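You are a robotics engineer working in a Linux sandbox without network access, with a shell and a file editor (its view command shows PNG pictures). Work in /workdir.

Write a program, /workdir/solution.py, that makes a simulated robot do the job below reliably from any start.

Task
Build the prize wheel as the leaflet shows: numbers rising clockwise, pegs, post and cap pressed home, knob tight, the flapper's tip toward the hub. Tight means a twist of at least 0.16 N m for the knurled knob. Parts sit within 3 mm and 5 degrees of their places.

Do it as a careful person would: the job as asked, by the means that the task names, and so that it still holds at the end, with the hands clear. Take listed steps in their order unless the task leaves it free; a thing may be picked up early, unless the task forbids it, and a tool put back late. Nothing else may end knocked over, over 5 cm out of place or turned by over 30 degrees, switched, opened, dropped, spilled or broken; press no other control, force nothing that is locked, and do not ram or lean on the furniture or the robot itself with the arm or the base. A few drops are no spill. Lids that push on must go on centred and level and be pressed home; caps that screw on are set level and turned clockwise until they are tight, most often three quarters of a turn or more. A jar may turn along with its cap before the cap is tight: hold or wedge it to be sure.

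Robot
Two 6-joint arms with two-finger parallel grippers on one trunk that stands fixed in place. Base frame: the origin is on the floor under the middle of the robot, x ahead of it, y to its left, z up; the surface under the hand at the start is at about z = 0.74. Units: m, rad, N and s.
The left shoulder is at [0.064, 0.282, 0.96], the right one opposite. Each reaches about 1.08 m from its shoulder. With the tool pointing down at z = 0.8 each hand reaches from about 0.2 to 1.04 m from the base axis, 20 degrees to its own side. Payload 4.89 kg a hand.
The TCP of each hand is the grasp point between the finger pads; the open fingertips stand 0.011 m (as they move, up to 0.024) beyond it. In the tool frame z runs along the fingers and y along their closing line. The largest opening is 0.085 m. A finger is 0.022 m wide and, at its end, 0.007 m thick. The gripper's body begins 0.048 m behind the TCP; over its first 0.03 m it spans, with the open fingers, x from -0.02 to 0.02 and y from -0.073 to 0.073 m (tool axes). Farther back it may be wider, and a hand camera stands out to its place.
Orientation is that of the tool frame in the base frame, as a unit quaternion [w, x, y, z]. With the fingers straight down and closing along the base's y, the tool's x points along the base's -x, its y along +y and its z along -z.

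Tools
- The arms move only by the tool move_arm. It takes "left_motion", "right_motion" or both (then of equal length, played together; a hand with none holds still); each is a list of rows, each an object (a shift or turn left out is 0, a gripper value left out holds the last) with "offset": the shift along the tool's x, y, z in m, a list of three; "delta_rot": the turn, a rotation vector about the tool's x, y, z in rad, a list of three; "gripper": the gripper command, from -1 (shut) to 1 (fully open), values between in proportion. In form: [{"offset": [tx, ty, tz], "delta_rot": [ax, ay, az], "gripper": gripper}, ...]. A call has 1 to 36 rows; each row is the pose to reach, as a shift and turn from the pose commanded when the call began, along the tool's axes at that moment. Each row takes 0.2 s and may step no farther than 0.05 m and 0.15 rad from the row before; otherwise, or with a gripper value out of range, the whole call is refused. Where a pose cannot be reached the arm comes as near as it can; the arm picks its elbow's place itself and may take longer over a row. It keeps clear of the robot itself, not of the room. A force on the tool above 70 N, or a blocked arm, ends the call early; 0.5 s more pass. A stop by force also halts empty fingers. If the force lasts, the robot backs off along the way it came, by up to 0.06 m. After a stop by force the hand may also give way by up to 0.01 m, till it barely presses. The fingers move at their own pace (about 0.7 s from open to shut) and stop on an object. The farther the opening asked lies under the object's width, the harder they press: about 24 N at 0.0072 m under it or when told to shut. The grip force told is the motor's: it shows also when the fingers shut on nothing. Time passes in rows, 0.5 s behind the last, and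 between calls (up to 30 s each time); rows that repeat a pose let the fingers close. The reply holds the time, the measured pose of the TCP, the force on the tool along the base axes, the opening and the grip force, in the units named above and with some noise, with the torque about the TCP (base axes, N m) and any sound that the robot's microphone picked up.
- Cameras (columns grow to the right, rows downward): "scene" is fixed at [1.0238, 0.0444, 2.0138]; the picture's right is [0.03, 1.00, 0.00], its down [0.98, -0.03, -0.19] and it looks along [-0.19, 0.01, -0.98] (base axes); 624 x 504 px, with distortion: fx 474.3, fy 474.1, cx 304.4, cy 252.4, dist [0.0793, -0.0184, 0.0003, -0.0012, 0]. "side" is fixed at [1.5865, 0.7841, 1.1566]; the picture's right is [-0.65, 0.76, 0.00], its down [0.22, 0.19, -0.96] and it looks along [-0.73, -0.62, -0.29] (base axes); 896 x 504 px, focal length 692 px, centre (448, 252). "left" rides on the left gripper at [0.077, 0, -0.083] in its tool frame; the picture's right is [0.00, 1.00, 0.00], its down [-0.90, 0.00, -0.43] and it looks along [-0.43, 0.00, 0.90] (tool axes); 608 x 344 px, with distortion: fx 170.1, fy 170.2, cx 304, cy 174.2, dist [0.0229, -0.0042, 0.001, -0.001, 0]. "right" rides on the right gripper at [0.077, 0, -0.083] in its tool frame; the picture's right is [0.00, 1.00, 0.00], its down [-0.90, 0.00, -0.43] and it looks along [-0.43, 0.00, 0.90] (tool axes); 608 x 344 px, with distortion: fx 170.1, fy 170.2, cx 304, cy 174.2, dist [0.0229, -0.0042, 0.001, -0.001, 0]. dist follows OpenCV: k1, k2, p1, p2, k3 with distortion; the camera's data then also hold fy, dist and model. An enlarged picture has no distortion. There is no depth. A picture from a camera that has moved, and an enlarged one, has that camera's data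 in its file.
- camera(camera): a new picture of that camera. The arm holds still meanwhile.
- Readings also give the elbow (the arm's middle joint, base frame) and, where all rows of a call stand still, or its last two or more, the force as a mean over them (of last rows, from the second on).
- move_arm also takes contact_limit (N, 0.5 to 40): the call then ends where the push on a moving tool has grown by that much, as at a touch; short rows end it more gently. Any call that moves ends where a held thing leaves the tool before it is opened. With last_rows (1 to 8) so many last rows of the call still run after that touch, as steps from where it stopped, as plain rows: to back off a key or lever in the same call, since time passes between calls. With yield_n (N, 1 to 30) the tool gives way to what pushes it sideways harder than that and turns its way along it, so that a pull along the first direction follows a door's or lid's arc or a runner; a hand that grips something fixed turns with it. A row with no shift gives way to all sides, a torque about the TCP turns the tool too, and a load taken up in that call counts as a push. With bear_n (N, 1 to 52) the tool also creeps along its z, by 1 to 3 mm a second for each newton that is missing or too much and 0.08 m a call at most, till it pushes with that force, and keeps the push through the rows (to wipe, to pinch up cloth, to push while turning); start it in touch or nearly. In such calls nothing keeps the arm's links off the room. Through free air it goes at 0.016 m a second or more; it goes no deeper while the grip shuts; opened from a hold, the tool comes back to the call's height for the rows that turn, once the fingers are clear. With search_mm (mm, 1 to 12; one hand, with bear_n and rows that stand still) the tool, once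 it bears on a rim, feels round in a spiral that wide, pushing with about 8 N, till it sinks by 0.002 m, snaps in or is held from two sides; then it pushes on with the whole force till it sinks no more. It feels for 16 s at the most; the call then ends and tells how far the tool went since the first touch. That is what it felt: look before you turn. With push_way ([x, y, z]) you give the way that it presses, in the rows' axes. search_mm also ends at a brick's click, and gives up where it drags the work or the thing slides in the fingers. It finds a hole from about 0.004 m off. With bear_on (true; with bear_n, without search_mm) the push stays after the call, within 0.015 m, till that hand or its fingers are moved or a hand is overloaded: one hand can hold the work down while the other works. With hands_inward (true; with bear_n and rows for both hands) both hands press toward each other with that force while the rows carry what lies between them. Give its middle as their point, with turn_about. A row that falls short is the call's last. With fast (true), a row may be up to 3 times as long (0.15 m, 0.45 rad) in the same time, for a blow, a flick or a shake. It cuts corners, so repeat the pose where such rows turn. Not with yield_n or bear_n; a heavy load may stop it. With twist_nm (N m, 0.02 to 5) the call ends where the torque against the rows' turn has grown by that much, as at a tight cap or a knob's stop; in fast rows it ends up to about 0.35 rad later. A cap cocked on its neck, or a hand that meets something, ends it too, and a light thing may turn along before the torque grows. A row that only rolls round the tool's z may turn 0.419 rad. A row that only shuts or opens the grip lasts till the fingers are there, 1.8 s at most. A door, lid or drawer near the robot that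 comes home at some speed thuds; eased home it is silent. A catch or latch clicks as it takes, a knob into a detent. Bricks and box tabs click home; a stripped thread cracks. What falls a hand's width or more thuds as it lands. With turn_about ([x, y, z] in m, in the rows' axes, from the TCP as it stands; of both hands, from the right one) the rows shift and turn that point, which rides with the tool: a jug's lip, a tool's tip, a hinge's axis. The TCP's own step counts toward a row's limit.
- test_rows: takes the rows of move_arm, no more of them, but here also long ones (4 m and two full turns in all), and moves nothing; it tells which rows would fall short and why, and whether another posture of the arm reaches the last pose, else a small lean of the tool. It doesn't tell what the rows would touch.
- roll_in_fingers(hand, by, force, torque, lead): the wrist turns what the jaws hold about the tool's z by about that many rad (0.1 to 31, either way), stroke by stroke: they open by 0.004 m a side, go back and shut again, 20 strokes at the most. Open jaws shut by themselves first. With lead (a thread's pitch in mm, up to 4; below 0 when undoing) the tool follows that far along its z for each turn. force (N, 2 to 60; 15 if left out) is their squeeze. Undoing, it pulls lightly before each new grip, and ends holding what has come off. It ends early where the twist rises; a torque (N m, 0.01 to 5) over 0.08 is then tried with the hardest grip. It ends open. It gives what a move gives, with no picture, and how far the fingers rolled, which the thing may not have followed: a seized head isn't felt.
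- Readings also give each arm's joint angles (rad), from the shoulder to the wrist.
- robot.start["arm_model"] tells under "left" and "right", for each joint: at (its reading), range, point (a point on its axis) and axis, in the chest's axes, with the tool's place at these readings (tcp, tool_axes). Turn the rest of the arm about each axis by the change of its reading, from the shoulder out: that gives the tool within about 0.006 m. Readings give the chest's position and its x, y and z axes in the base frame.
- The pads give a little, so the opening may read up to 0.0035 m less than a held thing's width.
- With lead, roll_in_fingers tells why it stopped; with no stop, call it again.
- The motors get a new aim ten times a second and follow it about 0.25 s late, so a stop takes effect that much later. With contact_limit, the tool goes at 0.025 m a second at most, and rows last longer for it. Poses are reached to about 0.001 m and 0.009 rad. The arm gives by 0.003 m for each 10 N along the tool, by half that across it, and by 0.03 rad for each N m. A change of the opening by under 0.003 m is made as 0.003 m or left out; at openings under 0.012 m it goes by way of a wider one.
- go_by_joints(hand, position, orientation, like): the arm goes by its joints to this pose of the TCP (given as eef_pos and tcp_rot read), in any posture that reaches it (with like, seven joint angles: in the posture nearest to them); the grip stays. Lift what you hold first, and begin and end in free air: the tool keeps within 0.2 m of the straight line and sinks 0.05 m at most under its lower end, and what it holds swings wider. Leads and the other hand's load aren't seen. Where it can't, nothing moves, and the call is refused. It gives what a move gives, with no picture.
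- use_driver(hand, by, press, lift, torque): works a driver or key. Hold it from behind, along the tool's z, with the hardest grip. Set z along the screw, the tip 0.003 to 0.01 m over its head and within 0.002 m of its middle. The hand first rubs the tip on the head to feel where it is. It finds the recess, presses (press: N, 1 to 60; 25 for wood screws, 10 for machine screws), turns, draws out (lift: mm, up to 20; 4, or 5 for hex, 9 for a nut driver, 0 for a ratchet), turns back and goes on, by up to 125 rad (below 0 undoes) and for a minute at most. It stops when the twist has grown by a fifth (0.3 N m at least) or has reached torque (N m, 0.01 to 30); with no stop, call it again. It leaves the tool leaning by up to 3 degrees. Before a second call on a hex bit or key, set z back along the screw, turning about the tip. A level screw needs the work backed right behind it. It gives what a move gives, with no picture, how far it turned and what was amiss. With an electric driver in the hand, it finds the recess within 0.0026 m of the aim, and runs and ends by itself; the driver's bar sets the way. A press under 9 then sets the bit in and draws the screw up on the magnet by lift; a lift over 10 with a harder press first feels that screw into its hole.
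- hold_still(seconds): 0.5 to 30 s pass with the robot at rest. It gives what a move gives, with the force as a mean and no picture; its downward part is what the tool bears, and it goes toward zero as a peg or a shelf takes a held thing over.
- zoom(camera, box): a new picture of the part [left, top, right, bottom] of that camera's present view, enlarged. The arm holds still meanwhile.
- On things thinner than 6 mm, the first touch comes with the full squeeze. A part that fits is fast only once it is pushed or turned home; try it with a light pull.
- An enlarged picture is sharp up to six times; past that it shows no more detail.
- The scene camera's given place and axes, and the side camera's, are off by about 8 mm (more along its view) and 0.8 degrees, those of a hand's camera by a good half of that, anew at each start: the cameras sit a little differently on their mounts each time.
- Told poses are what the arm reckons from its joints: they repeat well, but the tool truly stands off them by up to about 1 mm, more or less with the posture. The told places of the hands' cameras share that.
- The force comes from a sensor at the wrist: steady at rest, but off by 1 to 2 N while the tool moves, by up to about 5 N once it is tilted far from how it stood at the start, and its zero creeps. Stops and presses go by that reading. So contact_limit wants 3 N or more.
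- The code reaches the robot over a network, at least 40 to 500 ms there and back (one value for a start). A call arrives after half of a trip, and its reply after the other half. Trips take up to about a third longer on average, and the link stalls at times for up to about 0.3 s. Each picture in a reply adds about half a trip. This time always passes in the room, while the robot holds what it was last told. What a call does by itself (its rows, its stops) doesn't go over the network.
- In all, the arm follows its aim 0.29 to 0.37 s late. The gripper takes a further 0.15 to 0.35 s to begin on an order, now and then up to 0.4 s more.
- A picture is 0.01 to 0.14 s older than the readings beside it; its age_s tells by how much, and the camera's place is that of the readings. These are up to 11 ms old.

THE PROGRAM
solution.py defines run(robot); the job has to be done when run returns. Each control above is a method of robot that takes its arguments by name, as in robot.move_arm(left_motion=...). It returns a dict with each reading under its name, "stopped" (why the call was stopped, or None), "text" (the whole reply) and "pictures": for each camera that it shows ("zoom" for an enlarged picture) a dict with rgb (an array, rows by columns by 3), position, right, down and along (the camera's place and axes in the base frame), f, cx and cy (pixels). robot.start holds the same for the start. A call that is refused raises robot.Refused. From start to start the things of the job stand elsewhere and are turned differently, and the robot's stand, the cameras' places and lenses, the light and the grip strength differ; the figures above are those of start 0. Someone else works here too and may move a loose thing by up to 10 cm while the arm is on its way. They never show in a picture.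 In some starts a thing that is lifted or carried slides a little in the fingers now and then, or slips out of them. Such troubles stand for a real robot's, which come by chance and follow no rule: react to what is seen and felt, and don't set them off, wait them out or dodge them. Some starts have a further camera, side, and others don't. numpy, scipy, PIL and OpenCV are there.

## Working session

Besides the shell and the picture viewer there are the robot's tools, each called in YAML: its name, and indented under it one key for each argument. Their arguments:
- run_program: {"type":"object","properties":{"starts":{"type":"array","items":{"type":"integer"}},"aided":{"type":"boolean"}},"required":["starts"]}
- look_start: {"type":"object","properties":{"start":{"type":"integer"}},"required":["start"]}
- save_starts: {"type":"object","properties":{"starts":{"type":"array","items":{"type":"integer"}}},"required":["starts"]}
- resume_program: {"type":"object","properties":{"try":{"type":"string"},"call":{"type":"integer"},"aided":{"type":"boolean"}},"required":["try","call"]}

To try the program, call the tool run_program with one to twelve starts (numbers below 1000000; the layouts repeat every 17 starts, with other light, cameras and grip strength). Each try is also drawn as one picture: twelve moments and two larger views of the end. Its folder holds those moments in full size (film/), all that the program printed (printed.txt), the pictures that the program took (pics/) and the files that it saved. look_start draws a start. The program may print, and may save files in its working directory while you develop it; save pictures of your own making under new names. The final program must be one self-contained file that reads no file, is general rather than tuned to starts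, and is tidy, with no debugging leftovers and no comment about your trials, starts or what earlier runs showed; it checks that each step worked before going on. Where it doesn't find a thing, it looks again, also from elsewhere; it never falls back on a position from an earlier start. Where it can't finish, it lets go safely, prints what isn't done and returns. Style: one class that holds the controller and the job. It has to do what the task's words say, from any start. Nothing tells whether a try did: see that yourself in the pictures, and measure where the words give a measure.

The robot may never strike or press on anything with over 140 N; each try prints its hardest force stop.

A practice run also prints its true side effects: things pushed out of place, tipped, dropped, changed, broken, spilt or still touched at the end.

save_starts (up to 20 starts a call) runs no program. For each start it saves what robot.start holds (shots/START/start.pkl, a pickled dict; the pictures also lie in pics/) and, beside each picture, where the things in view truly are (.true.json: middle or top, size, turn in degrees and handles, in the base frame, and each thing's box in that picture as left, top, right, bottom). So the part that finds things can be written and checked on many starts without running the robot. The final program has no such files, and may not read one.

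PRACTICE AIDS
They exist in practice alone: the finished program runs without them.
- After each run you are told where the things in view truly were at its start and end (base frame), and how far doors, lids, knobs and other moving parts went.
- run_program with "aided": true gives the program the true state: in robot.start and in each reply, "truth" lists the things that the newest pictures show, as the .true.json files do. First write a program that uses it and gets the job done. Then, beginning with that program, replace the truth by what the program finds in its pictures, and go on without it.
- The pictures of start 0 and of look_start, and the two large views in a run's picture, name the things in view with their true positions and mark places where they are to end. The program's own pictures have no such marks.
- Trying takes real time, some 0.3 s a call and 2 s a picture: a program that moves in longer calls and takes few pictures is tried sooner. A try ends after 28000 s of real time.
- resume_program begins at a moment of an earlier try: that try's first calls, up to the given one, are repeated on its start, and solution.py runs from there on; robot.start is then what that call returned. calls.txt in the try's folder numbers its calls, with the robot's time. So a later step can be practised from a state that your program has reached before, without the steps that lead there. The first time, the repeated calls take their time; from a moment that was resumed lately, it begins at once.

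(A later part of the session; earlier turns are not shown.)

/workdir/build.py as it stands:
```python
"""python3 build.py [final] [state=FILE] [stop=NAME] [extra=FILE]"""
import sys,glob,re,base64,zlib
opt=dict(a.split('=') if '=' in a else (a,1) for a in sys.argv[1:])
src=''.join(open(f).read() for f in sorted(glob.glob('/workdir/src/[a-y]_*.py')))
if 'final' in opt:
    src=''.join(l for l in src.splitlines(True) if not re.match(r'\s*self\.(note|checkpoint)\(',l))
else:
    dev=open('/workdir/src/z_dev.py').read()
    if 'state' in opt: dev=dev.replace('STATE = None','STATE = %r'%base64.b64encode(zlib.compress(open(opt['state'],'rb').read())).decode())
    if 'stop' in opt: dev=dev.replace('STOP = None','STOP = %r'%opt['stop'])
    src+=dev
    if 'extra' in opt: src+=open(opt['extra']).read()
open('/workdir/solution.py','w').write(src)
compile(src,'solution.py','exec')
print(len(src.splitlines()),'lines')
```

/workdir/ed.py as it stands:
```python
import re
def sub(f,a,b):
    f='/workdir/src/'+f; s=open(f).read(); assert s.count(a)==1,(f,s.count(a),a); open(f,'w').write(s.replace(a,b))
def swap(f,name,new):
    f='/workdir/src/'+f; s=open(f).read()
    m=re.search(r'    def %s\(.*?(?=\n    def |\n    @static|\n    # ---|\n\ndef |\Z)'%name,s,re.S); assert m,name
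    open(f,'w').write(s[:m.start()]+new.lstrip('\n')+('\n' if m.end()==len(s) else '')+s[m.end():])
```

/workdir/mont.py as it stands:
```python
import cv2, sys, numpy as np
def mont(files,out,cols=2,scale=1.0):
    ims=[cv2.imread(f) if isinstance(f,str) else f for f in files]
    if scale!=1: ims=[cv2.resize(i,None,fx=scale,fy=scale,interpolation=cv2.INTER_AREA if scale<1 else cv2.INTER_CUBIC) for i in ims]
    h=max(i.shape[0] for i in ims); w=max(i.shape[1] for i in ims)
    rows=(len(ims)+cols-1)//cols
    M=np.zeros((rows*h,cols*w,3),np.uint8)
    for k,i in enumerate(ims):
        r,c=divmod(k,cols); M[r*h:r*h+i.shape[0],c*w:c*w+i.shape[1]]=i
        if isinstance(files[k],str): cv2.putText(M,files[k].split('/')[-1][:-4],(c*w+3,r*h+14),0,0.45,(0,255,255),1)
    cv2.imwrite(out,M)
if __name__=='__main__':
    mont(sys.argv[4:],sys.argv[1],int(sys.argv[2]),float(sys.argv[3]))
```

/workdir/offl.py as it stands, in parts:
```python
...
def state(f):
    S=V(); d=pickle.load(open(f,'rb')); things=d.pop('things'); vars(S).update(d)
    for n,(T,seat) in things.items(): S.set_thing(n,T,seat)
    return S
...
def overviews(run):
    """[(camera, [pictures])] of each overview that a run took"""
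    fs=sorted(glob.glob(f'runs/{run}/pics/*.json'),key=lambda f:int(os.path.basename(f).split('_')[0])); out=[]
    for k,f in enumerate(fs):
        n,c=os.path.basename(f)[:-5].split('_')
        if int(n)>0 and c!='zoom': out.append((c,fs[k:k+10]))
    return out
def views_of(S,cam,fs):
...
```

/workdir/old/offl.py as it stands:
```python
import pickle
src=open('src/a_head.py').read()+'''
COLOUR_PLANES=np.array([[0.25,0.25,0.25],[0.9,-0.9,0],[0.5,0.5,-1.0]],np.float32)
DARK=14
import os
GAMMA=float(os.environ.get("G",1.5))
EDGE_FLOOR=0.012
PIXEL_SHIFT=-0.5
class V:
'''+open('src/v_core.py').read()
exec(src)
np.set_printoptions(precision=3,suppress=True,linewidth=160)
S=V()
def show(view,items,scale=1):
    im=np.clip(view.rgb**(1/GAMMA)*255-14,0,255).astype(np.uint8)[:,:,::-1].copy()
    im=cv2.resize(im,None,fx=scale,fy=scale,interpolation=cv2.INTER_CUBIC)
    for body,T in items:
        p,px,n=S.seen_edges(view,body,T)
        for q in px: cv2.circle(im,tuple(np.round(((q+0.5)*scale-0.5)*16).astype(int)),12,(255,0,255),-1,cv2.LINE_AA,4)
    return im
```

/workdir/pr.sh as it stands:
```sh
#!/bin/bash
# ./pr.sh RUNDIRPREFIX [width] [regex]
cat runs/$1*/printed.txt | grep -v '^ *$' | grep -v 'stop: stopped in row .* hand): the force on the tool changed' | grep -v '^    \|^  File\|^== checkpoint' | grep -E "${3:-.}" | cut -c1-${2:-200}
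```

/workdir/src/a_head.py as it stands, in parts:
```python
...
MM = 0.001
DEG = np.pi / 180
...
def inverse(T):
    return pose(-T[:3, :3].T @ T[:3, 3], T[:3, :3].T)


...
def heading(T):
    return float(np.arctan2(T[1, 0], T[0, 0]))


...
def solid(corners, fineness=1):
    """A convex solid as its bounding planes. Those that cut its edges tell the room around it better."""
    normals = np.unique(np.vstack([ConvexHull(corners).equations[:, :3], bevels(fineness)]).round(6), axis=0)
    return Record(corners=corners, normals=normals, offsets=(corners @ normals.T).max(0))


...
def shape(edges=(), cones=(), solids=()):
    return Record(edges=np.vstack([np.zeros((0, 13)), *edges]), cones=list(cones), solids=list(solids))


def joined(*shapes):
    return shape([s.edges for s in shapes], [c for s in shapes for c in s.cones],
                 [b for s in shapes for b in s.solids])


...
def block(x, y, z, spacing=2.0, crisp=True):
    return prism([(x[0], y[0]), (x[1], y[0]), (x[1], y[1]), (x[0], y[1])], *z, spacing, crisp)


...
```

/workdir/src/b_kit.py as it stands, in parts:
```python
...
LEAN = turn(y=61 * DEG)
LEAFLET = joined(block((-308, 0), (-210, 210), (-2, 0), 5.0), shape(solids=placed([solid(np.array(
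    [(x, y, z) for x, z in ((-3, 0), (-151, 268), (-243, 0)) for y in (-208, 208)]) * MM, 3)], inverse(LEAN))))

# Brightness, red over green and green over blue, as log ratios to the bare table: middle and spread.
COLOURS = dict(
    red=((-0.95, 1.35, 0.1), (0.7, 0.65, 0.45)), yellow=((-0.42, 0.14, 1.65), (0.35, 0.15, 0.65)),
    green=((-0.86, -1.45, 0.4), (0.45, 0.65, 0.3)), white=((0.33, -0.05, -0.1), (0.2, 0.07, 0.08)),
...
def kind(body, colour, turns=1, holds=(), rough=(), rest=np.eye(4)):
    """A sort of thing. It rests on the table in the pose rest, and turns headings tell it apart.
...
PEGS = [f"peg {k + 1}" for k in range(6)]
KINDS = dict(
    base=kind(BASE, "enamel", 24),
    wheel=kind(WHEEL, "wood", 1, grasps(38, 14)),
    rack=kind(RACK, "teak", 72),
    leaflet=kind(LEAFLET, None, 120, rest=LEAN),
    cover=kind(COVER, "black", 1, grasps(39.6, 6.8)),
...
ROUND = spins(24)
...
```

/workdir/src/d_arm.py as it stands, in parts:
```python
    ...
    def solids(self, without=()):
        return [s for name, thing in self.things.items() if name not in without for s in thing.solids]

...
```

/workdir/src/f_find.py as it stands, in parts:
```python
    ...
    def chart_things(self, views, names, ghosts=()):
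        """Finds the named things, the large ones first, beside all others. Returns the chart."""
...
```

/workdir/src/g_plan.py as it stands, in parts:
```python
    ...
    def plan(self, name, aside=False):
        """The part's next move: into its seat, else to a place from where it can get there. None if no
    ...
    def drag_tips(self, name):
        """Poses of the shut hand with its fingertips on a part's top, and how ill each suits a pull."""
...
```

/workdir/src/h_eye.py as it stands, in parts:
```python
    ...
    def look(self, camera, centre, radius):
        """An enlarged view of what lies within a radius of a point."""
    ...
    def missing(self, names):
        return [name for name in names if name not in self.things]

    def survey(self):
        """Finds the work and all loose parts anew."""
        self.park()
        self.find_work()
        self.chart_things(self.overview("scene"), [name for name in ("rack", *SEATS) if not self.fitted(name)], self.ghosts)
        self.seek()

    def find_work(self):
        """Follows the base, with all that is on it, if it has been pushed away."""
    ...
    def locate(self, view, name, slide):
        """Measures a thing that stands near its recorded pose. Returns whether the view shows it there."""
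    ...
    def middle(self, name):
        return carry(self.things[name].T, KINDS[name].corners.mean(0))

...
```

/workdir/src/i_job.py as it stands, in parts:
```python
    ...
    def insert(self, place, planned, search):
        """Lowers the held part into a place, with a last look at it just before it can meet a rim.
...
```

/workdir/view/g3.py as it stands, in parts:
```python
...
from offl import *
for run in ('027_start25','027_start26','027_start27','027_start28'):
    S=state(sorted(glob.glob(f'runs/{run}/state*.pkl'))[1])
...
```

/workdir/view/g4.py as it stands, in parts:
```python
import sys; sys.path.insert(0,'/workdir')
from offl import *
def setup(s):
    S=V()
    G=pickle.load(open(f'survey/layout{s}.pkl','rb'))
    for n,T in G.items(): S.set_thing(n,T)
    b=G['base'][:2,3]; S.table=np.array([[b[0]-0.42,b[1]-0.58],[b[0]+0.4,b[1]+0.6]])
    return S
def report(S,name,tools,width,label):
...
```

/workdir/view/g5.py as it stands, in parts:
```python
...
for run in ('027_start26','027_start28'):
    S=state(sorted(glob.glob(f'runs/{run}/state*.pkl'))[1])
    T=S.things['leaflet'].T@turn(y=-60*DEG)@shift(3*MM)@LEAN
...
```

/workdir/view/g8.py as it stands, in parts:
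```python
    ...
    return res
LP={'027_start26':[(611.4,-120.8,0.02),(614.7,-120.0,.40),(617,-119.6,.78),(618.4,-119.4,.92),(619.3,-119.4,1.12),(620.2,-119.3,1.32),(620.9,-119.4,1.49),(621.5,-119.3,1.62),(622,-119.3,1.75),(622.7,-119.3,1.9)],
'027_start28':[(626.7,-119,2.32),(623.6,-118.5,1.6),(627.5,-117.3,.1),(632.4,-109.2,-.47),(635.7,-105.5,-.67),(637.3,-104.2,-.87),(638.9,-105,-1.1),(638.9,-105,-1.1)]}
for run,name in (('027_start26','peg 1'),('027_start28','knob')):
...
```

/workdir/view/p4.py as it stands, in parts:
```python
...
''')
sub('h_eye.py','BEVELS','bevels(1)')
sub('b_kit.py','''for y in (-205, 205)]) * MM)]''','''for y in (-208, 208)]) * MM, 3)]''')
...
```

```bash
cd /workdir; cat > view/g9.py <<'E'
import sys; sys.path.insert(0,'/workdir')
from offl import *
from g4 import setup,report
S=setup(9); print(S.things['leaflet'].T, S.things['leaflet'].solids[1].corners)
for run,name in (('027_start26','peg 1'),('027_start28','knob'),('027_start25','knob'),('027_start27','knob')):
    S=state(sorted(glob.glob(f'runs/{run}/state*.pkl'))[1]); S.doubt=0
    cam,fs=overviews(run)[1]
    S.chart_things(views_of(S,cam,fs),[n for n in KINDS if n!='base'])
    L=S.things['leaflet'].T
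    print(run,L[:3,3]*1000,heading(L@inverse(LEAN))/DEG,[n for n in S.notes if n[1]=='leaflet'][0][2:4],S.missing(KINDS))
    if run[-1] in '68':
        if name=='peg 1': name=max(PEGS,key=lambda n:S.things[n].T[0,3])
        m=S.plan(name,aside=True); print(m and (m.cost,getattr(m,'step',np.eye(4))[:2,3],m.hand))
        T=S.things[name].T; print(T[:3,3]); poses=T@ROUND if KINDS[name].turns==1 else T[None]
        report(S,name,np.vstack([poses@h.tool for h in KINDS[name].holds]),KINDS[name].holds[0].span+6*MM,'take')
        report(S,name,list(S.drag_tips(name))[0],0,'drag')
E
python3 view/g9.py
```

```text
[[ 0.485 -0.032  0.874  0.609]
 [ 0.016  0.999  0.028 -0.116]
 [-0.875  0.     0.485  0.74 ]
 [ 0.     0.     0.     1.   ]] [[ 0.613 -0.324  0.74 ]
 [ 0.599  0.092  0.74 ]
 [ 0.465 -0.329  1.008]
 [ 0.452  0.087  1.008]
 [ 0.373 -0.332  0.74 ]
 [ 0.36   0.084  0.74 ]]
027_start26 [ 610.785 -120.457  739.994] 0.06574820834886701 (1.0047619047619047, 1.77574223279953) []
(np.float64(14.27977024605537), array([-0.05 , -0.049]), 'right')
[ 1.007 -0.138  0.745]
take left out of range
take right 221 margin -0.6 hand 36 34.8 arm 9 -3.6 [ 0.091  1.273  0.79  -0.617  1.31   2.794] [ 1.007 -0.136  0.766]
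take right 218 margin -0.6 hand 41 12.6 arm 9 -3.6 [ 0.091  1.273  0.79  -0.617  1.31  -0.348] [ 1.007 -0.136  0.766]
take right 230 margin -5.7 hand 41 12.7 arm 9 -8.7 [ 0.095  1.286  0.762 -0.618  1.313 -0.345] [ 1.01  -0.133  0.766]
drag left out of range
drag right 241 margin 2.1 hand 41 15.1 arm 9 -0.9 [ 0.144  1.278  0.741 -0.625  1.502 -0.095] [ 1.011 -0.13   0.775]
drag right 457 margin 0.6 hand 41 16.7 arm 9 -2.4 [ 0.142  1.281  0.735 -0.625  1.501 -0.097] [ 1.012 -0.131  0.775]
drag right 398 margin -2.0 hand 82 34.0 arm 9 -5.0 [ 0.08   1.277  0.871 -0.769  1.252  2.828] [ 1.007 -0.133  0.774]
027_start28 [ 629.426 -116.093  739.989] 3.7373203278678098 (1.0047619047619047, 1.5324300527572632) []
(np.float64(12.28980761253779), array([0., 0.]), 'right')
[ 1.014 -0.089  0.74 ]
take left 238 margin -0.8 hand 83 -0.0 arm 9 -0.7 [ 0.329  1.578  0.262 -0.828  1.427 -0.131] [ 0.996 -0.078  0.764]
take right 278 margin 1.7 hand 78 30.8 arm 14 -1.3 [ 0.137  1.281  0.778 -0.626  1.337  2.832] [ 0.997 -0.098  0.766]
take right 242 margin 1.7 hand 41 7.6 arm 14 -1.3 [ 0.137  1.281  0.778 -0.626  1.337 -0.31 ] [ 0.997 -0.098  0.766]
take right 241 margin -1.3 hand 83 5.3 arm 14 -4.3 [ 0.189  1.283  0.782 -0.662  1.526 -0.058] [ 0.995 -0.094  0.766]
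drag left 94 margin -2.1 hand 83 -1.3 arm 9 0.4 [ 0.326  1.609  0.251 -0.968  1.408 -0.111] [ 1.003 -0.082  0.779]
drag right 26 margin -0.1 hand 41 22.8 arm 13 -3.1 [ 0.147  1.306  0.656 -0.594  1.353 -0.31 ] [ 1.01  -0.091  0.782]
drag right 158 margin -0.1 hand 0 50.0 arm 13 -3.1 [ 0.147  1.306  0.656 -0.594  1.353  2.832] [ 1.01  -0.091  0.782]
drag right 25 margin -1.5 hand 83 20.5 arm 13 -4.5 [ 0.191  1.307  0.66  -0.627  1.529 -0.058] [ 1.009 -0.09   0.782]
027_start25 [ 512.38  -118.881  739.97 ] -0.32941738710227086 (1.0095238095238095, 1.8085547089576721) []
027_start27 [561.977 -18.864 740.006] -0.32208884630808965 (1.0142857142857142, 1.5399131774902344) []
```

```bash
cd /workdir; python3 - <<'E'
import re
f='src/b_kit.py'; s=open(f).read()
a=s.index('LEAFLET = joined('); b=s.index('\n\n# Brightness')
s=s[:a]+'''LEAFLET = shape([block((-308, 0), (-210, 210), (-2, 0), 5.0).edges], solids=[
    solid(np.array([(x, y, z) for x, z in ((0, 0), (-308, 0), (-118, -212)) for y in (-210, 210)]) * MM, 3)])'''+s[b:]
open(f,'w').write(s)
E
sed -i 's/solids\[1\]/solids[0]/' view/g9.py; python3 view/g9.py | tail -n +11
```

```text
(np.float64(5.214707550048425), array([0., 0.]), 'right')
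[ 1.007 -0.138  0.745]
take left out of range
take right 221 margin 4.7 hand 36 34.8 arm 9 1.7 [ 0.091  1.273  0.79  -0.617  1.31   2.794] [ 1.007 -0.136  0.766]
take right 218 margin 4.7 hand 41 12.6 arm 9 1.7 [ 0.091  1.273  0.79  -0.617  1.31  -0.348] [ 1.007 -0.136  0.766]
take right 230 margin -0.7 hand 41 12.7 arm 9 -3.7 [ 0.095  1.286  0.762 -0.618  1.313 -0.345] [ 1.01  -0.133  0.766]
drag left out of range
drag right 241 margin 4.4 hand 41 15.1 arm 9 1.4 [ 0.144  1.278  0.741 -0.625  1.502 -0.095] [ 1.011 -0.13   0.775]
drag right 457 margin 3.0 hand 41 16.7 arm 9 0.0 [ 0.142  1.281  0.735 -0.625  1.501 -0.097] [ 1.012 -0.131  0.775]
drag right 398 margin 2.5 hand 82 34.0 arm 8 -0.5 [ 0.08   1.277  0.871 -0.769  1.252  2.828] [ 1.007 -0.133  0.774]
027_start28 [ 629.426 -116.093  739.989] 3.7373203278678098 (1.0047619047619047, 1.5324300527572632) []
(np.float64(5.573283080255992), array([0., 0.]), 'right')
[ 1.014 -0.089  0.74 ]
take left 238 margin -0.8 hand 83 -0.0 arm 9 -2.7 [ 0.329  1.578  0.262 -0.828  1.427 -0.131] [ 0.996 -0.078  0.764]
take right 278 margin 5.5 hand 78 30.8 arm 14 2.5 [ 0.137  1.281  0.778 -0.626  1.337  2.832] [ 0.997 -0.098  0.766]
take right 242 margin 5.5 hand 41 7.6 arm 14 2.5 [ 0.137  1.281  0.778 -0.626  1.337 -0.31 ] [ 0.997 -0.098  0.766]
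take right 241 margin 0.8 hand 83 5.3 arm 14 -2.2 [ 0.189  1.283  0.782 -0.662  1.526 -0.058] [ 0.995 -0.094  0.766]
drag left 94 margin -2.1 hand 83 -1.3 arm 9 -1.6 [ 0.326  1.609  0.251 -0.968  1.408 -0.111] [ 1.003 -0.082  0.779]
drag right 26 margin 2.1 hand 41 22.8 arm 13 -0.9 [ 0.147  1.306  0.656 -0.594  1.353 -0.31 ] [ 1.01  -0.091  0.782]
drag right 158 margin 2.1 hand 0 50.0 arm 13 -0.9 [ 0.147  1.306  0.656 -0.594  1.353  2.832] [ 1.01  -0.091  0.782]
drag right 50 margin 1.2 hand 41 3.6 arm 14 -1.8 [ 0.129  1.293  0.815 -0.78   1.286 -0.277] [ 1.006 -0.094  0.781]
027_start25 [ 512.38  -118.881  739.97 ] -0.32941738710227086 (1.0095238095238095, 1.8085547089576721) []
027_start27 [561.977 -18.864 740.006] -0.32208884630808965 (1.0142857142857142, 1.5399131774902344) []
```

```bash
cd /workdir; python3 - <<'E'
from ed import *
sub('b_kit.py','kind(LEAFLET, None, 120, rest=LEAN)','kind(LEAFLET, None, 48, rest=LEAN)')
sub('h_eye.py','''        self.find_work()
''','''        self.find_work()
        if "leaflet" in self.things:
            self.locate(self.look("scene", self.middle("leaflet"), 0.3), "leaflet", 15 * MM)
''')
E
python3 view/g9.py | grep start; python3 build.py
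```

```text
027_start26 [ 610.785 -120.457  739.994] 0.06574820834886701 (1.0047619047619047, 1.77574223279953) []
027_start28 [ 629.473 -116.054  739.989] 3.758360138038909 (1.0047619047619047, 1.5328707695007324) []
027_start25 [ 512.38  -118.881  739.97 ] -0.32941738710227086 (1.0095238095238095, 1.8085547089576721) []
027_start27 [562.735 -17.67  739.995] 0.24859542131190931 (1.0142857142857142, 1.456206738948822) []
1823 lines
```

run_program:
  starts: [43,45,29,30]

```text
start 43: the program ran to its end; ended at 829 s after 503 calls; force stops 0; side effects: none; picture: runs/028_start43/film.png
truly, at the start (base frame, m): thrust bearing middle [0.991, -0.019, 0.745], turned -81.0 degrees; wooden wheel middle [0.918, -0.498, 0.752], turned -18.0 degrees; red segment middle [0.826, 0.111, 0.746], turned -89.0 degrees; yellow segment middle [0.668, 0.29, 0.746], turned -16.0 degrees; green segment middle [0.845, 0.319, 0.746], turned 87.0 degrees; white segment middle [1.039, 0.219, 0.746], turned -9.0 degrees; blue segment middle [0.964, 0.07, 0.746], turned -172.0 degrees; orange segment middle [0.933, 0.198, 0.746], turned 106.0 degrees; hub cover middle [0.666, -0.574, 0.748], turned 56.0 degrees; red flapper middle [0.72, 0.162, 0.745], turned -40.0 degrees; brass peg middle [0.738, -0.269, 0.745], turned -112.0 degrees; brass peg middle [0.654, -0.453, 0.745], turned -113.0 degrees; brass peg middle [0.667, -0.371, 0.745], turned 85.0 degrees; brass peg middle [0.593, -0.464, 0.745], turned -94.0 degrees; brass peg middle [1.02, -0.126, 0.745], turned 44.0 degrees; brass peg middle [0.645, -0.238, 0.745], turned 133.0 degrees
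truly, at the end (base frame, m): thrust bearing middle [0.84, -0.14, 0.767], turned -77.0 degrees; wooden wheel middle [0.84, -0.14, 0.784], turned -11.0 degrees; red segment middle [0.887, -0.086, 0.79], turned 139.0 degrees; yellow segment middle [0.911, -0.154, 0.79], turned 79.0 degrees; green segment middle [0.863, -0.208, 0.79], turned 19.0 degrees; white segment middle [0.793, -0.195, 0.79], turned -41.0 degrees; blue segment middle [0.769, -0.126, 0.79], turned -100.0 degrees; orange segment middle [0.816, -0.072, 0.79], turned -161.0 degrees; hub cover middle [0.666, -0.574, 0.748], turned 56.0 degrees; red flapper middle [0.72, 0.162, 0.745], turned -40.0 degrees; brass peg middle [0.758, -0.068, 0.797], turned -176.0 degrees; brass peg middle [0.737, -0.176, 0.796], turned 166.0 degrees; brass peg middle [0.943, -0.105, 0.797], turned -25.0 degrees; brass peg middle [0.922, -0.212, 0.797], turned -69.0 degrees; brass peg middle [1.027, -0.12, 0.745], turned 113.0 degrees; brass peg middle [0.86, -0.033, 0.797], turned 115.0 degrees
0.776 (612.1 -118.1 -0.3 h0.2 t61.0) v090
== checkpoint 479 real 885
Setback: no hand can take the peg 2.
[480 751s] work wheel 0.9216 (839.1 -139.9 31.6 h19.0 t0.0)
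[481 751s] locate leaflet 0.7917 (612.1 -118.1 -0.3 h0.2 t61.0) v091
== checkpoint 491 real 900
Setback: no hand can take the peg 2.
[492 751s] work wheel 0.9226 (839.1 -139.8 31.6 h19.0 t0.0)
[493 751s] locate leaflet 0.7969 (612.1 -118.1 -0.4 h0.2 t61.0) v092
== checkpoint 503 real 915
Setback: no hand can take the peg 2.
Not done: peg 1, peg 2, peg 3, peg 4, peg 5, peg 6, cover, knob, post, flapper, cap.
real 915 s, 503 calls

start 45: the program ran to its end; ended at 1651 s after 839 calls; force stops 0; side effects: none; picture: runs/028_start45/film.png
truly, at the start (base frame, m): thrust bearing middle [0.922, 0.221, 0.745], turned -43.0 degrees; wooden wheel middle [0.914, -0.446, 0.752], turned -166.0 degrees; red segment middle [0.666, 0.203, 0.746], turned -166.0 degrees; yellow segment middle [0.595, 0.301, 0.746], turned -170.0 degrees; green segment middle [1.005, 0.113, 0.746], turned -108.0 degrees; white segment middle [0.794, 0.147, 0.746], turned -154.0 degrees; blue segment middle [0.967, 0.35, 0.746], turned -69.0 degrees; orange segment middle [0.748, 0.395, 0.746], turned -170.0 degrees; hub cover middle [0.633, -0.508, 0.748], turned 173.0 degrees; red flapper middle [0.914, 0.063, 0.745], turned 70.0 degrees; brass peg middle [0.733, -0.354, 0.745], turned 141.0 degrees; brass peg middle [0.89, -0.27, 0.745], turned -90.0 degrees; brass peg middle [0.743, -0.39, 0.745], turned -118.0 degrees; brass peg middle [0.737, -0.265, 0.745], turned 140.0 degrees; brass peg middle [0.709, 0.06, 0.745], turned -21.0 degrees; brass peg middle [0.563, -0.377, 0.745], turned -166.0 degrees
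truly, at the end (base frame, m): thrust bearing middle [0.841, -0.14, 0.767], turned -67.0 degrees; wooden wheel middle [0.84, -0.14, 0.784], turned 31.0 degrees; red segment middle [0.903, -0.175, 0.79], turned 61.0 degrees; yellow segment middle [0.842, -0.211, 0.79], turned 1.0 degrees; green segment middle [0.779, -0.177, 0.79], turned -59.0 degrees; white segment middle [0.778, -0.105, 0.79], turned -118.0 degrees; blue segment middle [0.84, -0.068, 0.79], turned -179.0 degrees; orange segment middle [0.902, -0.103, 0.79], turned 121.0 degrees; hub cover middle [0.841, -0.14, 0.804], turned -157.0 degrees; red flapper middle [0.84, -0.013, 0.801], turned 90.0 degrees; brass peg middle [0.897, -0.233, 0.792], turned -24.0 degrees; brass peg middle [0.731, -0.142, 0.792], turned 136.0 degrees; brass peg middle [0.893, -0.045, 0.792], turned 29.0 degrees; brass peg middle [0.788, -0.235, 0.792], turned -99.0 degrees; brass peg middle [0.949, -0.138, 0.792], turned 29.0 degrees; brass peg middle [0.784, -0.047, 0.792], turned 65.0 degrees
d pose now li
[828 1632s] touched cap [ 0.38  0.19  2.22 -1.59  1.22  2.15] [ 0.8 -0.7  1.3]
[830] heard snap cap
[830 1635s] pressed cap 12 True [ 0.28  0.19  1.02 -2.81 -0.37  2.15] [-1.2  0.8 10.7]
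[834 1640s] locate wheel 0.9078 (840.5 -140.8 31.0 h-118.9 t0.0) v206
[835 1640s] inspect cap 0.9815 (840.3 1.9 66.8 h90.1 t0.3) v207 [ 0.04 -0.21  0.19 -0.67 -5.04  0.  ]
[837 1644s] locate wheel 0.8939 (840.7 -140.6 31.0 h-118.9 t0.0) v208
[838 1644s] inspect flapper 0.9877 (840.4 1.6 56.4 h-90.5 t0.0) v209 [ 0.29  0.31 -0.16  0.    0.   -6.34]
The prize wheel is built.
real 1922 s, 839 calls

start 29: the program ran to its end; ended at 1151 s after 655 calls; force stops 0; side effects: none; picture: runs/028_start29/film.png
truly, at the start (base frame, m): thrust bearing middle [1.028, 0.039, 0.745], turned 48.0 degrees; wooden wheel middle [0.753, -0.474, 0.752], turned 41.0 degrees; red segment middle [0.578, 0.413, 0.746], turned 43.0 degrees; yellow segment middle [0.703, 0.361, 0.746], turned -80.0 degrees; green segment middle [0.867, 0.447, 0.746], turned -52.0 degrees; white segment middle [0.473, 0.272, 0.746], turned 81.0 degrees; blue segment middle [0.777, 0.215, 0.746], turned -124.0 degrees; orange segment middle [0.659, 0.149, 0.746], turned -135.0 degrees; hub cover middle [0.484, -0.449, 0.748], turned 142.0 degrees; red flapper middle [0.593, 0.253, 0.745], turned 40.0 degrees; brass peg middle [0.632, -0.215, 0.745], turned -26.0 degrees; brass peg middle [0.895, -0.109, 0.745], turned 162.0 degrees; brass peg middle [0.615, -0.09, 0.745], turned -75.0 degrees; brass peg middle [0.579, 0.018, 0.745], turned -170.0 degrees; brass peg middle [0.723, -0.27, 0.745], turned 125.0 degrees; brass peg middle [0.522, -0.336, 0.745], turned 18.0 degrees
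truly, at the end (base frame, m): thrust bearing middle [0.74, -0.09, 0.767], turned 76.0 degrees; wooden wheel middle [0.74, -0.09, 0.784], turned -92.0 degrees; red segment middle [0.801, -0.128, 0.79], turned 58.0 degrees; yellow segment middle [0.737, -0.162, 0.79], turned -2.0 degrees; green segment middle [0.677, -0.123, 0.79], turned -62.0 degrees; white segment middle [0.678, -0.051, 0.79], turned -121.0 degrees; blue segment middle [0.742, -0.018, 0.79], turned 178.0 degrees; orange segment middle [0.804, -0.056, 0.79], turned 118.0 degrees; hub cover middle [0.739, -0.09, 0.804], turned 172.0 degrees; red flapper middle [0.74, 0.037, 0.801], turned 90.0 degrees; brass peg middle [0.791, -0.186, 0.792], turned -14.0 degrees; brass peg middle [0.631, -0.086, 0.792], turned -116.0 degrees; brass peg middle [0.688, 0.007, 0.792], turned 118.0 degrees; brass peg middle [0.797, 0.003, 0.792], turned -3.0 degrees; brass peg middle [0.682, -0.182, 0.792], turned -150.0 degrees; brass peg middle [0.849, -0.093, 0.792], turned -43.0 degrees
nded pose now l
[642] heard snap cap
[642 1134s] touched cap [-0.03 -0.02  0.8  -5.15 -6.44  1.01] [ 0.  -0.8 -0.9]
[644 1137s] pressed cap 12 True [ 0.27  0.08  0.1  -3.18 -2.43 -0.58] [-1.9 -1.9 12.7]
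[649 1142s] locate wheel 0.9867 (739.4 -89.3 31.3 h178.0 t0.0) v179
[650 1142s] inspect cap 0.9444 (739.9 52.4 66.5 h89.7 t0.5) v180 [-0.2  -0.21  0.35  5.93  5.46 -0.  ]
[652 1145s] locate wheel 0.9933 (739.1 -89.1 31.3 h178.2 t0.0) v181
[653 1145s] inspect flapper 0.9728 (739.8 52.5 56.1 h-90.4 t0.0) v182 [ 0.16  0.09  0.01  0.    0.   -6.1 ]
The prize wheel is built.
real 1439 s, 655 calls

start 30: the program ran to its end; ended at 1284 s after 662 calls; force stops 0; side effects: none; picture: runs/028_start30/film.png
truly, at the start (base frame, m): thrust bearing middle [0.9, 0.071, 0.745], turned -17.0 degrees; wooden wheel middle [0.785, -0.291, 0.752], turned 98.0 degrees; red segment middle [0.841, 0.361, 0.746], turned -5.0 degrees; yellow segment middle [0.55, 0.299, 0.746], turned 141.0 degrees; green segment middle [0.912, 0.488, 0.746], turned 42.0 degrees; white segment middle [0.678, 0.255, 0.746], turned 106.0 degrees; blue segment middle [0.726, 0.453, 0.746], turned 75.0 degrees; orange segment middle [0.916, 0.237, 0.746], turned -61.0 degrees; hub cover middle [0.425, -0.326, 0.748], turned -97.0 degrees; red flapper middle [0.756, 0.178, 0.745], turned 107.0 degrees; brass peg middle [0.606, -0.286, 0.745], turned -72.0 degrees; brass peg middle [0.541, -0.369, 0.745], turned -96.0 degrees; brass peg middle [0.617, 0.012, 0.745], turned 85.0 degrees; brass peg middle [0.609, -0.096, 0.745], turned 33.0 degrees; brass peg middle [0.85, 0.154, 0.745], turned 163.0 degrees; brass peg middle [0.609, 0.192, 0.745], turned 58.0 degrees
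truly, at the end (base frame, m): thrust bearing middle [0.74, -0.04, 0.767], turned 2.0 degrees; wooden wheel middle [0.74, -0.04, 0.784], turned -150.0 degrees; red segment middle [0.802, -0.077, 0.79], turned 60.0 degrees; yellow segment middle [0.739, -0.113, 0.79], turned 0.0 degrees; green segment middle [0.677, -0.076, 0.79], turned -60.0 degrees; white segment middle [0.677, -0.004, 0.79], turned -120.0 degrees; blue segment middle [0.739, 0.032, 0.79], turned 180.0 degrees; orange segment middle [0.802, -0.005, 0.79], turned 120.0 degrees; hub cover middle [0.74, -0.04, 0.804], turned -97.0 degrees; red flapper middle [0.74, 0.087, 0.801], turned 90.0 degrees; brass peg middle [0.795, 0.054, 0.792], turned 17.0 degrees; brass peg middle [0.794, -0.135, 0.792], turned 11.0 degrees; brass peg middle [0.849, -0.041, 0.792], turned 26.0 degrees; brass peg middle [0.631, -0.04, 0.792], turned -171.0 degrees; brass peg middle [0.685, -0.134, 0.792], turned -148.0 degrees; brass peg middle [0.686, 0.054, 0.792], turned 167.0 degrees
he commanded pose now li
[650 1267s] touched cap [ 0.47  0.12  1.12  0.37 -2.81  0.39] [0.2 0.2 1.9]
[652] heard snap cap
[652 1270s] pressed cap 12 True [ 0.47  0.12 -0.18 -0.84 -4.39  0.39] [-2.2  1.4 12.2]
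[657 1275s] locate wheel 0.9572 (740.6 -40.9 31.4 h-179.8 t0.0) v176
[658 1275s] inspect cap 1 (740.5 102.2 67.7 h90.2 t1.3) v177 [ 0.19 -0.27  1.22 -8.33 20.59  0.  ]
[660 1279s] locate wheel 0.8958 (740.2 -40.4 31.3 h-179.9 t0.0) v178
[661 1279s] inspect flapper 1 (740.4 102.2 56.4 h-89.9 t0.0) v179 [-0.22  0.15 -0.1   0.    0.    1.89]
The prize wheel is built.
real 1574 s, 662 calls
```

```bash
cd /workdir; ./pr.sh 028_start43 170 'plan|Setback|DROP|peg 2|at grasp|grip' | sed -n 1,40p; for s in 45 29 30; do echo == $s; ./pr.sh 028_start$s 170 'Setback|DROP|searched|seek|DRAG|rough'; done
```

```text
[43 69s] plan bearing left  tilt -35 w48 cost 1.1 turn 0 
[47 93s] at grasp [-0.33  0.   -0.08  1.75 -1.18  0.5 ] [-0.2 -0.1  0. ]
[48 96s] grip 0.0475 0.048 [-0.3 -0.2  0.2]
[58 110s] plan peg 1 right rough tilt -38 w10 cost 5.1 turn 0 [ 0.71 -0.47]
[63 126s] at grasp [ 0.63 -0.14  0.72 -1.98 -1.66  1.96] [ 0.  -0.6  0.1]
[64 128s] grip 0.0084 0.01 [-0.4  0.8  2.9]
[65 129s] DROP peg 1 (1004.8 -135.5 7.7 h33.3 t89.8)
Setback: the peg 1 slipped out of the fingers.
[80 139s] plan peg 1 right rough tilt -38 w10 cost 5.2 turn 0 [ 0.71 -0.48]
[84 163s] at grasp [-0.11 -0.02 -0.14 -1.67 -1.03 -2.89] [ 0.7 -0.3  0.1]
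[85 164s] grip 0.0059 0.01 [-1.9 -0.1  3.5]
Setback: the fingers missed the peg 1.
[100 174s] plan peg 2 right rough tilt -38 w10 cost 5.5 turn 0 [ 0.73 -0.49]
[102 194s] locate peg 2 0.8512 (1004.7 -128.5 4.9 h17.7 t90.0) v010
[104 198s] at grasp [ 0.16 -0.2   0.29  1.77 -2.4   2.25] [ 0.1 -0.2 -0.1]
[105 200s] grip 0.0059 0.01 [-0.8 -0.4  3.1]
Setback: the fingers missed the peg 2.
[120 209s] plan peg 2 right rough tilt -38 w10 cost 12.9 turn 0 [ 0.71 -0.47]
[122 229s] locate peg 2 0.8615 (1007.0 -130.1 4.9 h16.8 t90.0) v012
[124 233s] at grasp [ 0.33  0.6   1.09  0.92  0.03 -0.27] [-0.7  0.1  0.4]
[125 235s] grip 0.0055 0.01 [-2.2 -0.9  3.7]
Setback: the fingers missed the peg 2.
[140 245s] plan peg 2 right rough tilt -38 w10 cost 12.7 turn 0 [ 0.71 -0.48]
[142 265s] locate peg 2 0.8339 (1008.4 -128.4 4.9 h17.9 t90.0) v014
[144 269s] at grasp [ 0.52 -0.36  1.78 -3.2  -7.67  2.03] [ 0.   0.2 -0.4]
[145 271s] grip 0 0.01 [-2.1 -0.4  6.4]
Setback: the fingers missed the peg 2.
[160 280s] plan wheel right  tilt 0 w38 cost 0.3 turn 0 
[165 304s] at grasp [ 0.26 -0.05  0.3  -1.    1.73  2.76] [0.3 0.1 0.6]
[166 306s] grip 0.0372 0.038 [0.  0.3 1. ]
[177 325s] plan segment 1 left  tilt 0 w53 cost 0.3 turn 0 
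[182 338s] at grasp [ 0.16  0.1   0.14 -0.03  2.83  1.2 ] [-0.3  0.  -0.1]
[183 341s] grip 0.0528 0.0527 [-0.4  0.1  0.1]
[193 353s] plan segment 2 left  tilt -12 w53 cost 0.5 turn 0 
[198 364s] at grasp [ 0.52  0.89  0.12 -2.77 -0.44 -0.87] [-0.2  0.1 -0.3]
[199 366s] grip 0.0528 0.0527 [-0.5  0.1  0.1]
[210 384s] plan segment 3 left  tilt -45 w53 cost 1.3 turn 0 
[214 392s] at grasp [ 0.28 -0.31  0.48 -4.56 -1.6   3.22] [ 0.2  0.  -0.4]
[215 394s] grip 0.0528 0.0527 [ 0.1 -0.2 -0.4]
[225 409s] plan segment 4 left  tilt -35 w53 cost 1.9 turn -90 
== 45
[59 118s] plan knob right rough tilt -38 w33 cost 5.5 turn 0 [ 0.66 -0.63]
Setback: the fingers missed the segment 1.
Setback: the right hand fell short.
[116 235s] DROP segment 1 (669.4 161.6 130.9 h96.0 t1.0)
Setback: the segment 1 slipped out of the fingers.
[161 310s] plan segment 3 left DRAG [-0.08  0.05] cost 6.0
[249 489s] DROP segment 6 (833.3 236.2 61.0 h101.9 t0.8)
Setback: the segment 6 slipped out of the fingers.
[286 556s] DROP peg 6 (889.1 -252.1 54.9 h106.5 t90.0)
Setback: the peg 6 slipped out of the fingers.
[369 722s] DROP peg 2 (873.9 -321.5 50.3 h73.8 t21.2)
Setback: the peg 2 slipped out of the fingers.
Setback: the peg 4 doesn't go home.
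[767 1539s] plan flapper left DRAG [-0.03  0.03] cost 5.4
Setback: the flapper isn't where it was.
== 29
[64 122s] searched bearing -1.802 [ 0.  -0.3  1.7] [-1.26  1.81 -1.84  3.06 -8.05 -5.66]
Setback: the peg 6 isn't where it was.
Setback: the peg 5 doesn't go home.
== 30
Setback: the peg 6 isn't where it was.
[158 303s] DROP segment 3 (913.0 487.6 50.0 h-47.7 t0.1)
Setback: the segment 3 slipped out of the fingers.
[273 491s] DROP peg 6 (542.5 -350.9 55.4 h-137.5 t89.9)
Setback: the peg 6 slipped out of the fingers.
```

```bash
cd /workdir; ./pr.sh 028_start45 190 | sed -n 14,40p; grep -B3 -A1 "fell short" runs/028_start45/printed.txt | cut -c1-250; for s in 29 30; do echo == $s; ./pr.sh 028_start$s 190 | grep -B3 -A5 "isn't where"; done;  ./pr.sh 028_start45 190 | grep -B6 -A8 "flapper isn't"
```

```text
[48 100s] at grasp [-0.21  0.17 -0.28 -5.45  1.72 -3.2 ] [-0.5 -0.5 -0.2]
[49 102s] grip 0.0465 0.048 [-0.6 -0.2 -0.2]
[52 107s] locate base 0.9521 (840.7 -140.2 0.1 h90.1 t0.0) v002
[54 110s] load bearing 0.9886 (840.6 -140.1 92.1 h-29.6 t0.3) v003 [ 0.21 -0.56 -0.07 -0.06 -1.89 -4.24]
[55 114s] down bearing -0.09258 [ 0.3 -0.6  1.6] [-0.05 -0.51 -0.09  0.75 -0.68  0.68]
[58 118s] locate base 0.8636 (840.5 -140.5 0.3 h90.1 t0.0) v004
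[59 118s] inspect bearing 0.8223 (840.7 -140.4 22.3 h90.1 t0.0) v005 [ 0.06 -0.19 -0.    0.    0.    0.  ]
[59 118s] plan knob right rough tilt -38 w33 cost 5.5 turn 0 [ 0.66 -0.63]
[62 131s] locate knob 0.7215 (1013.4 -88.1 0.4 h0.0 t0.0) v006
[64 136s] at grasp [-0.04 -0.26  0.35 -1.77 -5.62 -4.84] [-0.4  0.4  0.3]
[65 137s] grip 0.0308 0.0326 [-0.4  0.2  0.9]
[68 146s] laid knob 0.7922
[70 150s] plan wheel right  tilt 0 w38 cost 0.0 turn 0 
[72 153s] locate wheel 0.9738 (912.8 -446.5 -0.0 h-16.5 t0.0) v007
[74 157s] at grasp [-0.6  -0.66 -0.18 -1.98  0.26 -1.06] [0.  0.1 0.3]
[75 159s] grip 0.0381 0.038 [0.5 0.4 0.6]
[79 166s] load wheel 0.9989 (841.2 -140.6 92.6 h15.1 t0.2) v008 [-0.23  0.04 -0.01 -1.33  1.31  0.12]
[80 170s] down wheel -0.08424 [-0.8  0.   2.3] [-0.45  0.04 -0.08 -3.26 -1.04 -0.19]
[86 178s] locate wheel 0.9704 (840.0 -140.6 31.9 h73.6 t0.0) v009
[86 178s] plan segment 1 right  tilt 0 w53 cost 0.1 turn 0 
[88 182s] locate segment 1 0.9671 (665.7 203.6 -0.2 h104.0 t0.0) v010
[88 182s] locate segment 2 0.95 (593.8 301.2 0.0 h99.8 t0.0) v011
[90 186s] at grasp [ 0.13  0.4   1.5   2.47 -3.72  0.3 ] [-0.5  0.4  3.1]
[93 190s] grip 0 0.0527 [ 0.9 -4.5 14.2]
Setback: the fingers missed the segment 1.
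Setback: the right hand fell short.
[97 200s] work wheel 0.9174 (840.5 -140.6 32.0 h73.6 t0.0)
[90 186s] at grasp [ 0.13  0.4   1.5   2.47 -3.72  0.3 ] [-0.5  0.4  3.1]
[93 190s] grip 0 0.0527 [ 0.9 -4.5 14.2]
Setback: the fingers missed the segment 1.
Setback: the right hand fell short.
[97 200s] work wheel 0.9174 (840.5 -140.6 32.0 h73.6 t0.0)
== 29
[78 149s] laid peg 2 -0.1567
[80 152s] plan peg 6 left  tilt 0 w10 cost 2.5 turn 0 [0.53 0.3 ]
[84 163s] locate peg 6 0.5126 (607.4 -72.4 5.0 h-70.6 t90.0) v009
Setback: the peg 6 isn't where it was.
[87 170s] work base 0.9026 (740.0 -89.7 -0.4 h90.5 t0.0)
[88 170s] locate leaflet 0.7634 (512.5 -69.5 -0.0 h-0.4 t61.0) v010
[98 170s] plan peg 6 left  tilt 0 w36 cost 2.6 turn 0 [0.59 0.19]
[100 185s] locate peg 6 0.827 (609.1 -72.0 4.8 h105.3 t90.0) v011
[100 185s] locate rack 0.8696 (572.7 -150.4 -0.0 h89.8 t0.0) v012
== 30
[69 132s] laid peg 5 -0.3837
[71 135s] plan peg 6 right  tilt 0 w36 cost 2.5 turn 0 [0.53 0.18]
[73 137s] locate peg 6 0.3906 (602.6 -23.0 4.9 h-93.0 t90.0) v008
Setback: the peg 6 isn't where it was.
[76 144s] work base 0.9283 (739.9 -39.8 0.2 h90.2 t0.0)
[77 144s] locate leaflet 0.9993 (520.1 -18.6 0.2 h3.4 t61.0) v009
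[87 144s] plan peg 6 right  tilt 0 w10 cost 2.7 turn 0 [ 0.62 -0.53]
[89 162s] locate peg 6 0.9126 (612.3 -62.4 5.0 h-94.9 t90.0) v010
[89 162s] locate rack 0.7945 (575.1 -88.9 -0.5 h90.2 t0.0) v011
[766 1539s] locate wheel 0.9084 (840.5 -140.8 30.9 h-118.9 t0.0) v187
[767 1539s] inspect post 0.8533 (839.8 2.1 20.9 h90.1 t0.8) v188 [  0.25   0.45  -0.74   8.67 -10.73  -0.  ]
[767 1539s] plan flapper left DRAG [-0.03  0.03] cost 5.4
[769 1543s] locate flapper 0.8999 (919.4 76.8 -0.1 h-109.9 t0.0) v189
[774 1554s] plan flapper left  tilt 0 w21 cost 0.2 turn 0 
[776 1558s] locate flapper 0.2452 (904.7 96.8 -0.1 h-101.8 t0.0) v190
Setback: the flapper isn't where it was.
[780 1567s] work wheel 0.9298 (840.4 -140.5 31.0 h-118.9 t0.0)
[781 1567s] locate leaflet 0.97 (626.5 -119.6 -0.0 h2.6 t61.0) v191
[791 1567s] plan flapper left  tilt 0 w21 cost 0.7 turn 0 
[793 1582s] locate flapper 1 (909.2 91.0 -0.1 h-113.1 t0.0) v192
[795 1586s] at grasp [ 0.6   0.89 -0.23  0.54 -4.44  1.67] [-0.3 -0.3  0.5]
[796 1588s] grip 0.0207 0.021 [-0.4 -0.5  0.8]
[799 1592s] locate wheel 0.9266 (840.6 -140.8 30.9 h-119.0 t0.0) v193
[800 1592s] locate post 0.9608 (840.2 2.2 21.7 h90.1 t0.0) v194
```

```bash
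cd /workdir; ./pr.sh 028_start45 150 'peg 4' | tail -22;  ./pr.sh 028_start29 150 'peg 5' | tail -22; sed -n 88,104p runs/028_start45/calls.txt
```

```text
[465 913s] locate peg 4 0.9471 (702.8 -410.7 4.9 h-0.3 t90.0) v089
[473 928s] load peg 4 0.8614 (810.8 -246.0 53.5 h60.0 t2.0) v091 [-0.44 -0.37 -0.41  0.08  0.25  2.93]
[474 931s] down peg 4 4.679 [0.  2.  1.4] [ 1.17  0.93  4.63  1.26 -2.11 -0.95]
[478 934s] inspect peg 4 0.9371 (812.8 -243.1 38.5 h14.9 t1.5) v093 [  1.93   1.51   4.34 -24.96   4.67   0.  ]
[531 1007s] inspect peg 4 0.9222 (735.0 -169.0 36.8 h-44.8 t2.9) v109 [  0.53   1.08   3.18 -46.16  20.74   0.  ]
[533 1012s] touched peg 4 [-0.36 -0.15  2.21 -1.45 -4.23  1.08] [0.3 0.1 1.9]
[535 1015s] pressed peg 4 12 False [  0.44   0.25   0.51  -0.66 -10.18   1.08] [-0.5 -0.2 11.8]
[537 1019s] pressed peg 4 20 False [  0.44   0.35   0.01  -0.66 -10.18  -0.9 ] [-3.3 -1.2 20.5]
[539 1028s] pressed peg 4 24 False [  0.14   0.15  -0.09  -0.39 -12.16  -0.9 ] [-5.2 -1.3 26.2]
[541 1037s] pressed peg 4 30 False [ -0.46  -0.25  -0.49  -0.13 -14.14   1.08] [-5.6 -0.4 32. ]
[543 1047s] pressed peg 4 36 False [ -0.86  -0.15  -0.79   2.65 -19.83   1.08] [-4.7 -1.5 37.3]
[549 1052s] inspect peg 4 0.9306 (736.0 -168.7 34.8 h-44.7 t0.6) v111 [  0.68   1.2    1.14   2.33 -10.09  -0.  ]
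Setback: the peg 4 doesn't go home.
[568 1077s] inspect peg 4 0.9155 (736.1 -168.2 33.2 h-44.5 t1.2) v114 [ -0.1    1.79  -0.44 -16.66 -12.91  -0.  ]
[571 1083s] touched peg 4 [0.51 0.38 0.92 1.4  2.45 1.91] [0.  0.1 2.1]
[573 1086s] pressed peg 4 12 False [ 0.41  0.38 -0.18  3.86  1.05  1.91] [-2.3 -0.7 12.9]
[575 1090s] pressed peg 4 20 False [ 0.01  0.48 -0.58  2.98 -3.33 -0.02] [-1.9 -0.8 20.5]
[577 1099s] pressed peg 4 24 False [ 0.21  0.28 -0.58  3.51 -5.26  1.91] [-4.5 -0.8 24.9]
[579 1108s] pressed peg 4 30 False [ 0.01  0.48 -0.78  2.1  -7.71  1.91] [-5.  -1.8 30.6]
[581] heard snap peg 4
[581 1118s] pressed peg 4 36 True [ -0.19  -0.42  -5.28   5.61 -12.98   1.91] [-3.4 -1.7 37.9]
[587 1124s] inspect peg 4 0.848 (734.3 -170.2 34.9 h-44.6 t1.8) v116 [  0.14  -0.74   1.2    2.93 -30.48   0.  ]
[272 460s] plan peg 5 right  tilt 25 w10 cost 1.0 turn 0 
[276 470s] locate peg 5 0.9413 (615.6 -207.1 4.9 h-26.4 t90.0) v064
[285 485s] load peg 5 0.8897 (657.1 -160.2 51.8 h86.1 t1.7) v067 [-0.15  0.23 -0.43 -0.07 -0.42  3.57]
[286 487s] down peg 5 3.255 [-0.2  0.1  2.4] [ 0.59 -0.11  3.22  1.07 -3.58 -0.96]
[290 490s] inspect peg 5 0.9508 (658.2 -159.5 39.1 h101.0 t1.6) v069 [  0.54  -0.02   5.26 -21.4  -18.89   0.  ]
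[412 679s] inspect peg 5 0.9839 (633.6 -113.6 36.0 h73.3 t2.7) v101 [  0.68   0.11   2.11 -31.22  35.27  -0.  ]
[414 682s] touched peg 5 [-0.23  0.46  1.23  0.    0.    0.22] [ 0.6 -0.5  0.7]
[416 684s] pressed peg 5 12 False [ 0.47  0.46 -0.07  1.38 -5.48 -2.53] [-0.5 -1.9 12.8]
[418 687s] pressed peg 5 20 False [ 0.47  0.06 -0.37  4.82 -7.54 -0.81] [-1.2 -0.6 19.5]
[420 696s] pressed peg 5 24 False [ 0.77  0.06 -0.47  4.82 -7.54 -0.81] [-2.7 -1.  23.7]
[422 705s] pressed peg 5 30 False [ 0.47  0.16 -0.67  3.79 -9.25  0.22] [-1.9 -0.1 29.4]
[424 714s] pressed peg 5 36 False [  0.37   0.36  -0.87   4.48 -11.99   0.22] [-2.7 -0.8 35.7]
[430 719s] inspect peg 5 1 (633.5 -112.2 35.7 h72.5 t3.0) v103 [  0.76   0.19   1.99 -47.54 -22.03  -0.  ]
Setback: the peg 5 doesn't go home.
[450 736s] inspect peg 5 0.8163 (635.9 -112.4 32.9 h72.4 t2.2) v106 [  1.26  -1.79  -0.77 -36.99  -8.26  -0.  ]
[452 739s] touched peg 5 [ 0.09 -0.3   1.    7.77  1.9   2.33] [0.4 0.9 1.3]
[454 742s] pressed peg 5 12 False [ 0.59  0.4   0.   -0.99 -4.36 -0.09] [-1.6 -0.2 12.2]
[456 745s] pressed peg 5 20 False [ 0.39  0.8  -0.3  -2.46 -6.77 -0.09] [-3.4 -0.6 19.1]
[458 754s] pressed peg 5 24 False [ 0.29  0.6  -0.5  -0.05 -8.25  2.33] [-4.4 -0.1 25.6]
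[460] heard snap peg 5
[460 763s] pressed peg 5 30 True [ -0.41   0.7   -4.8    2.84 -11.66   2.33] [-2.2  0.3 29.7]
[466 768s] inspect peg 5 0.8776 (634.5 -112.7 32.5 h72.2 t1.0) v108 [  0.43  -0.61  -1.21 -16.75   2.9    0.  ]
88 182.0 s zoom
89 183.7 s move_arm
90 185.5 s move_arm
91 186.8 s move_arm
92 188.2 s move_arm
93 190.2 s move_arm
94 192.4 s move_arm
95 194.8 s move_arm
96 200.4 s move_arm
97 200.8 s zoom
98 201.4 s zoom
99 202.0 s camera
100 202.6 s zoom
101 203.1 s zoom
102 203.6 s zoom
103 204.1 s zoom
104 204.7 s zoom
```

```bash
cd /workdir; python3 mont.py view/a.jpg 2 1 runs/028_start29/v009*.jpg runs/028_start29/v011*.jpg runs/028_start45/v006*.jpg runs/028_start43/v010*.jpg
```

```text
(no output)
```

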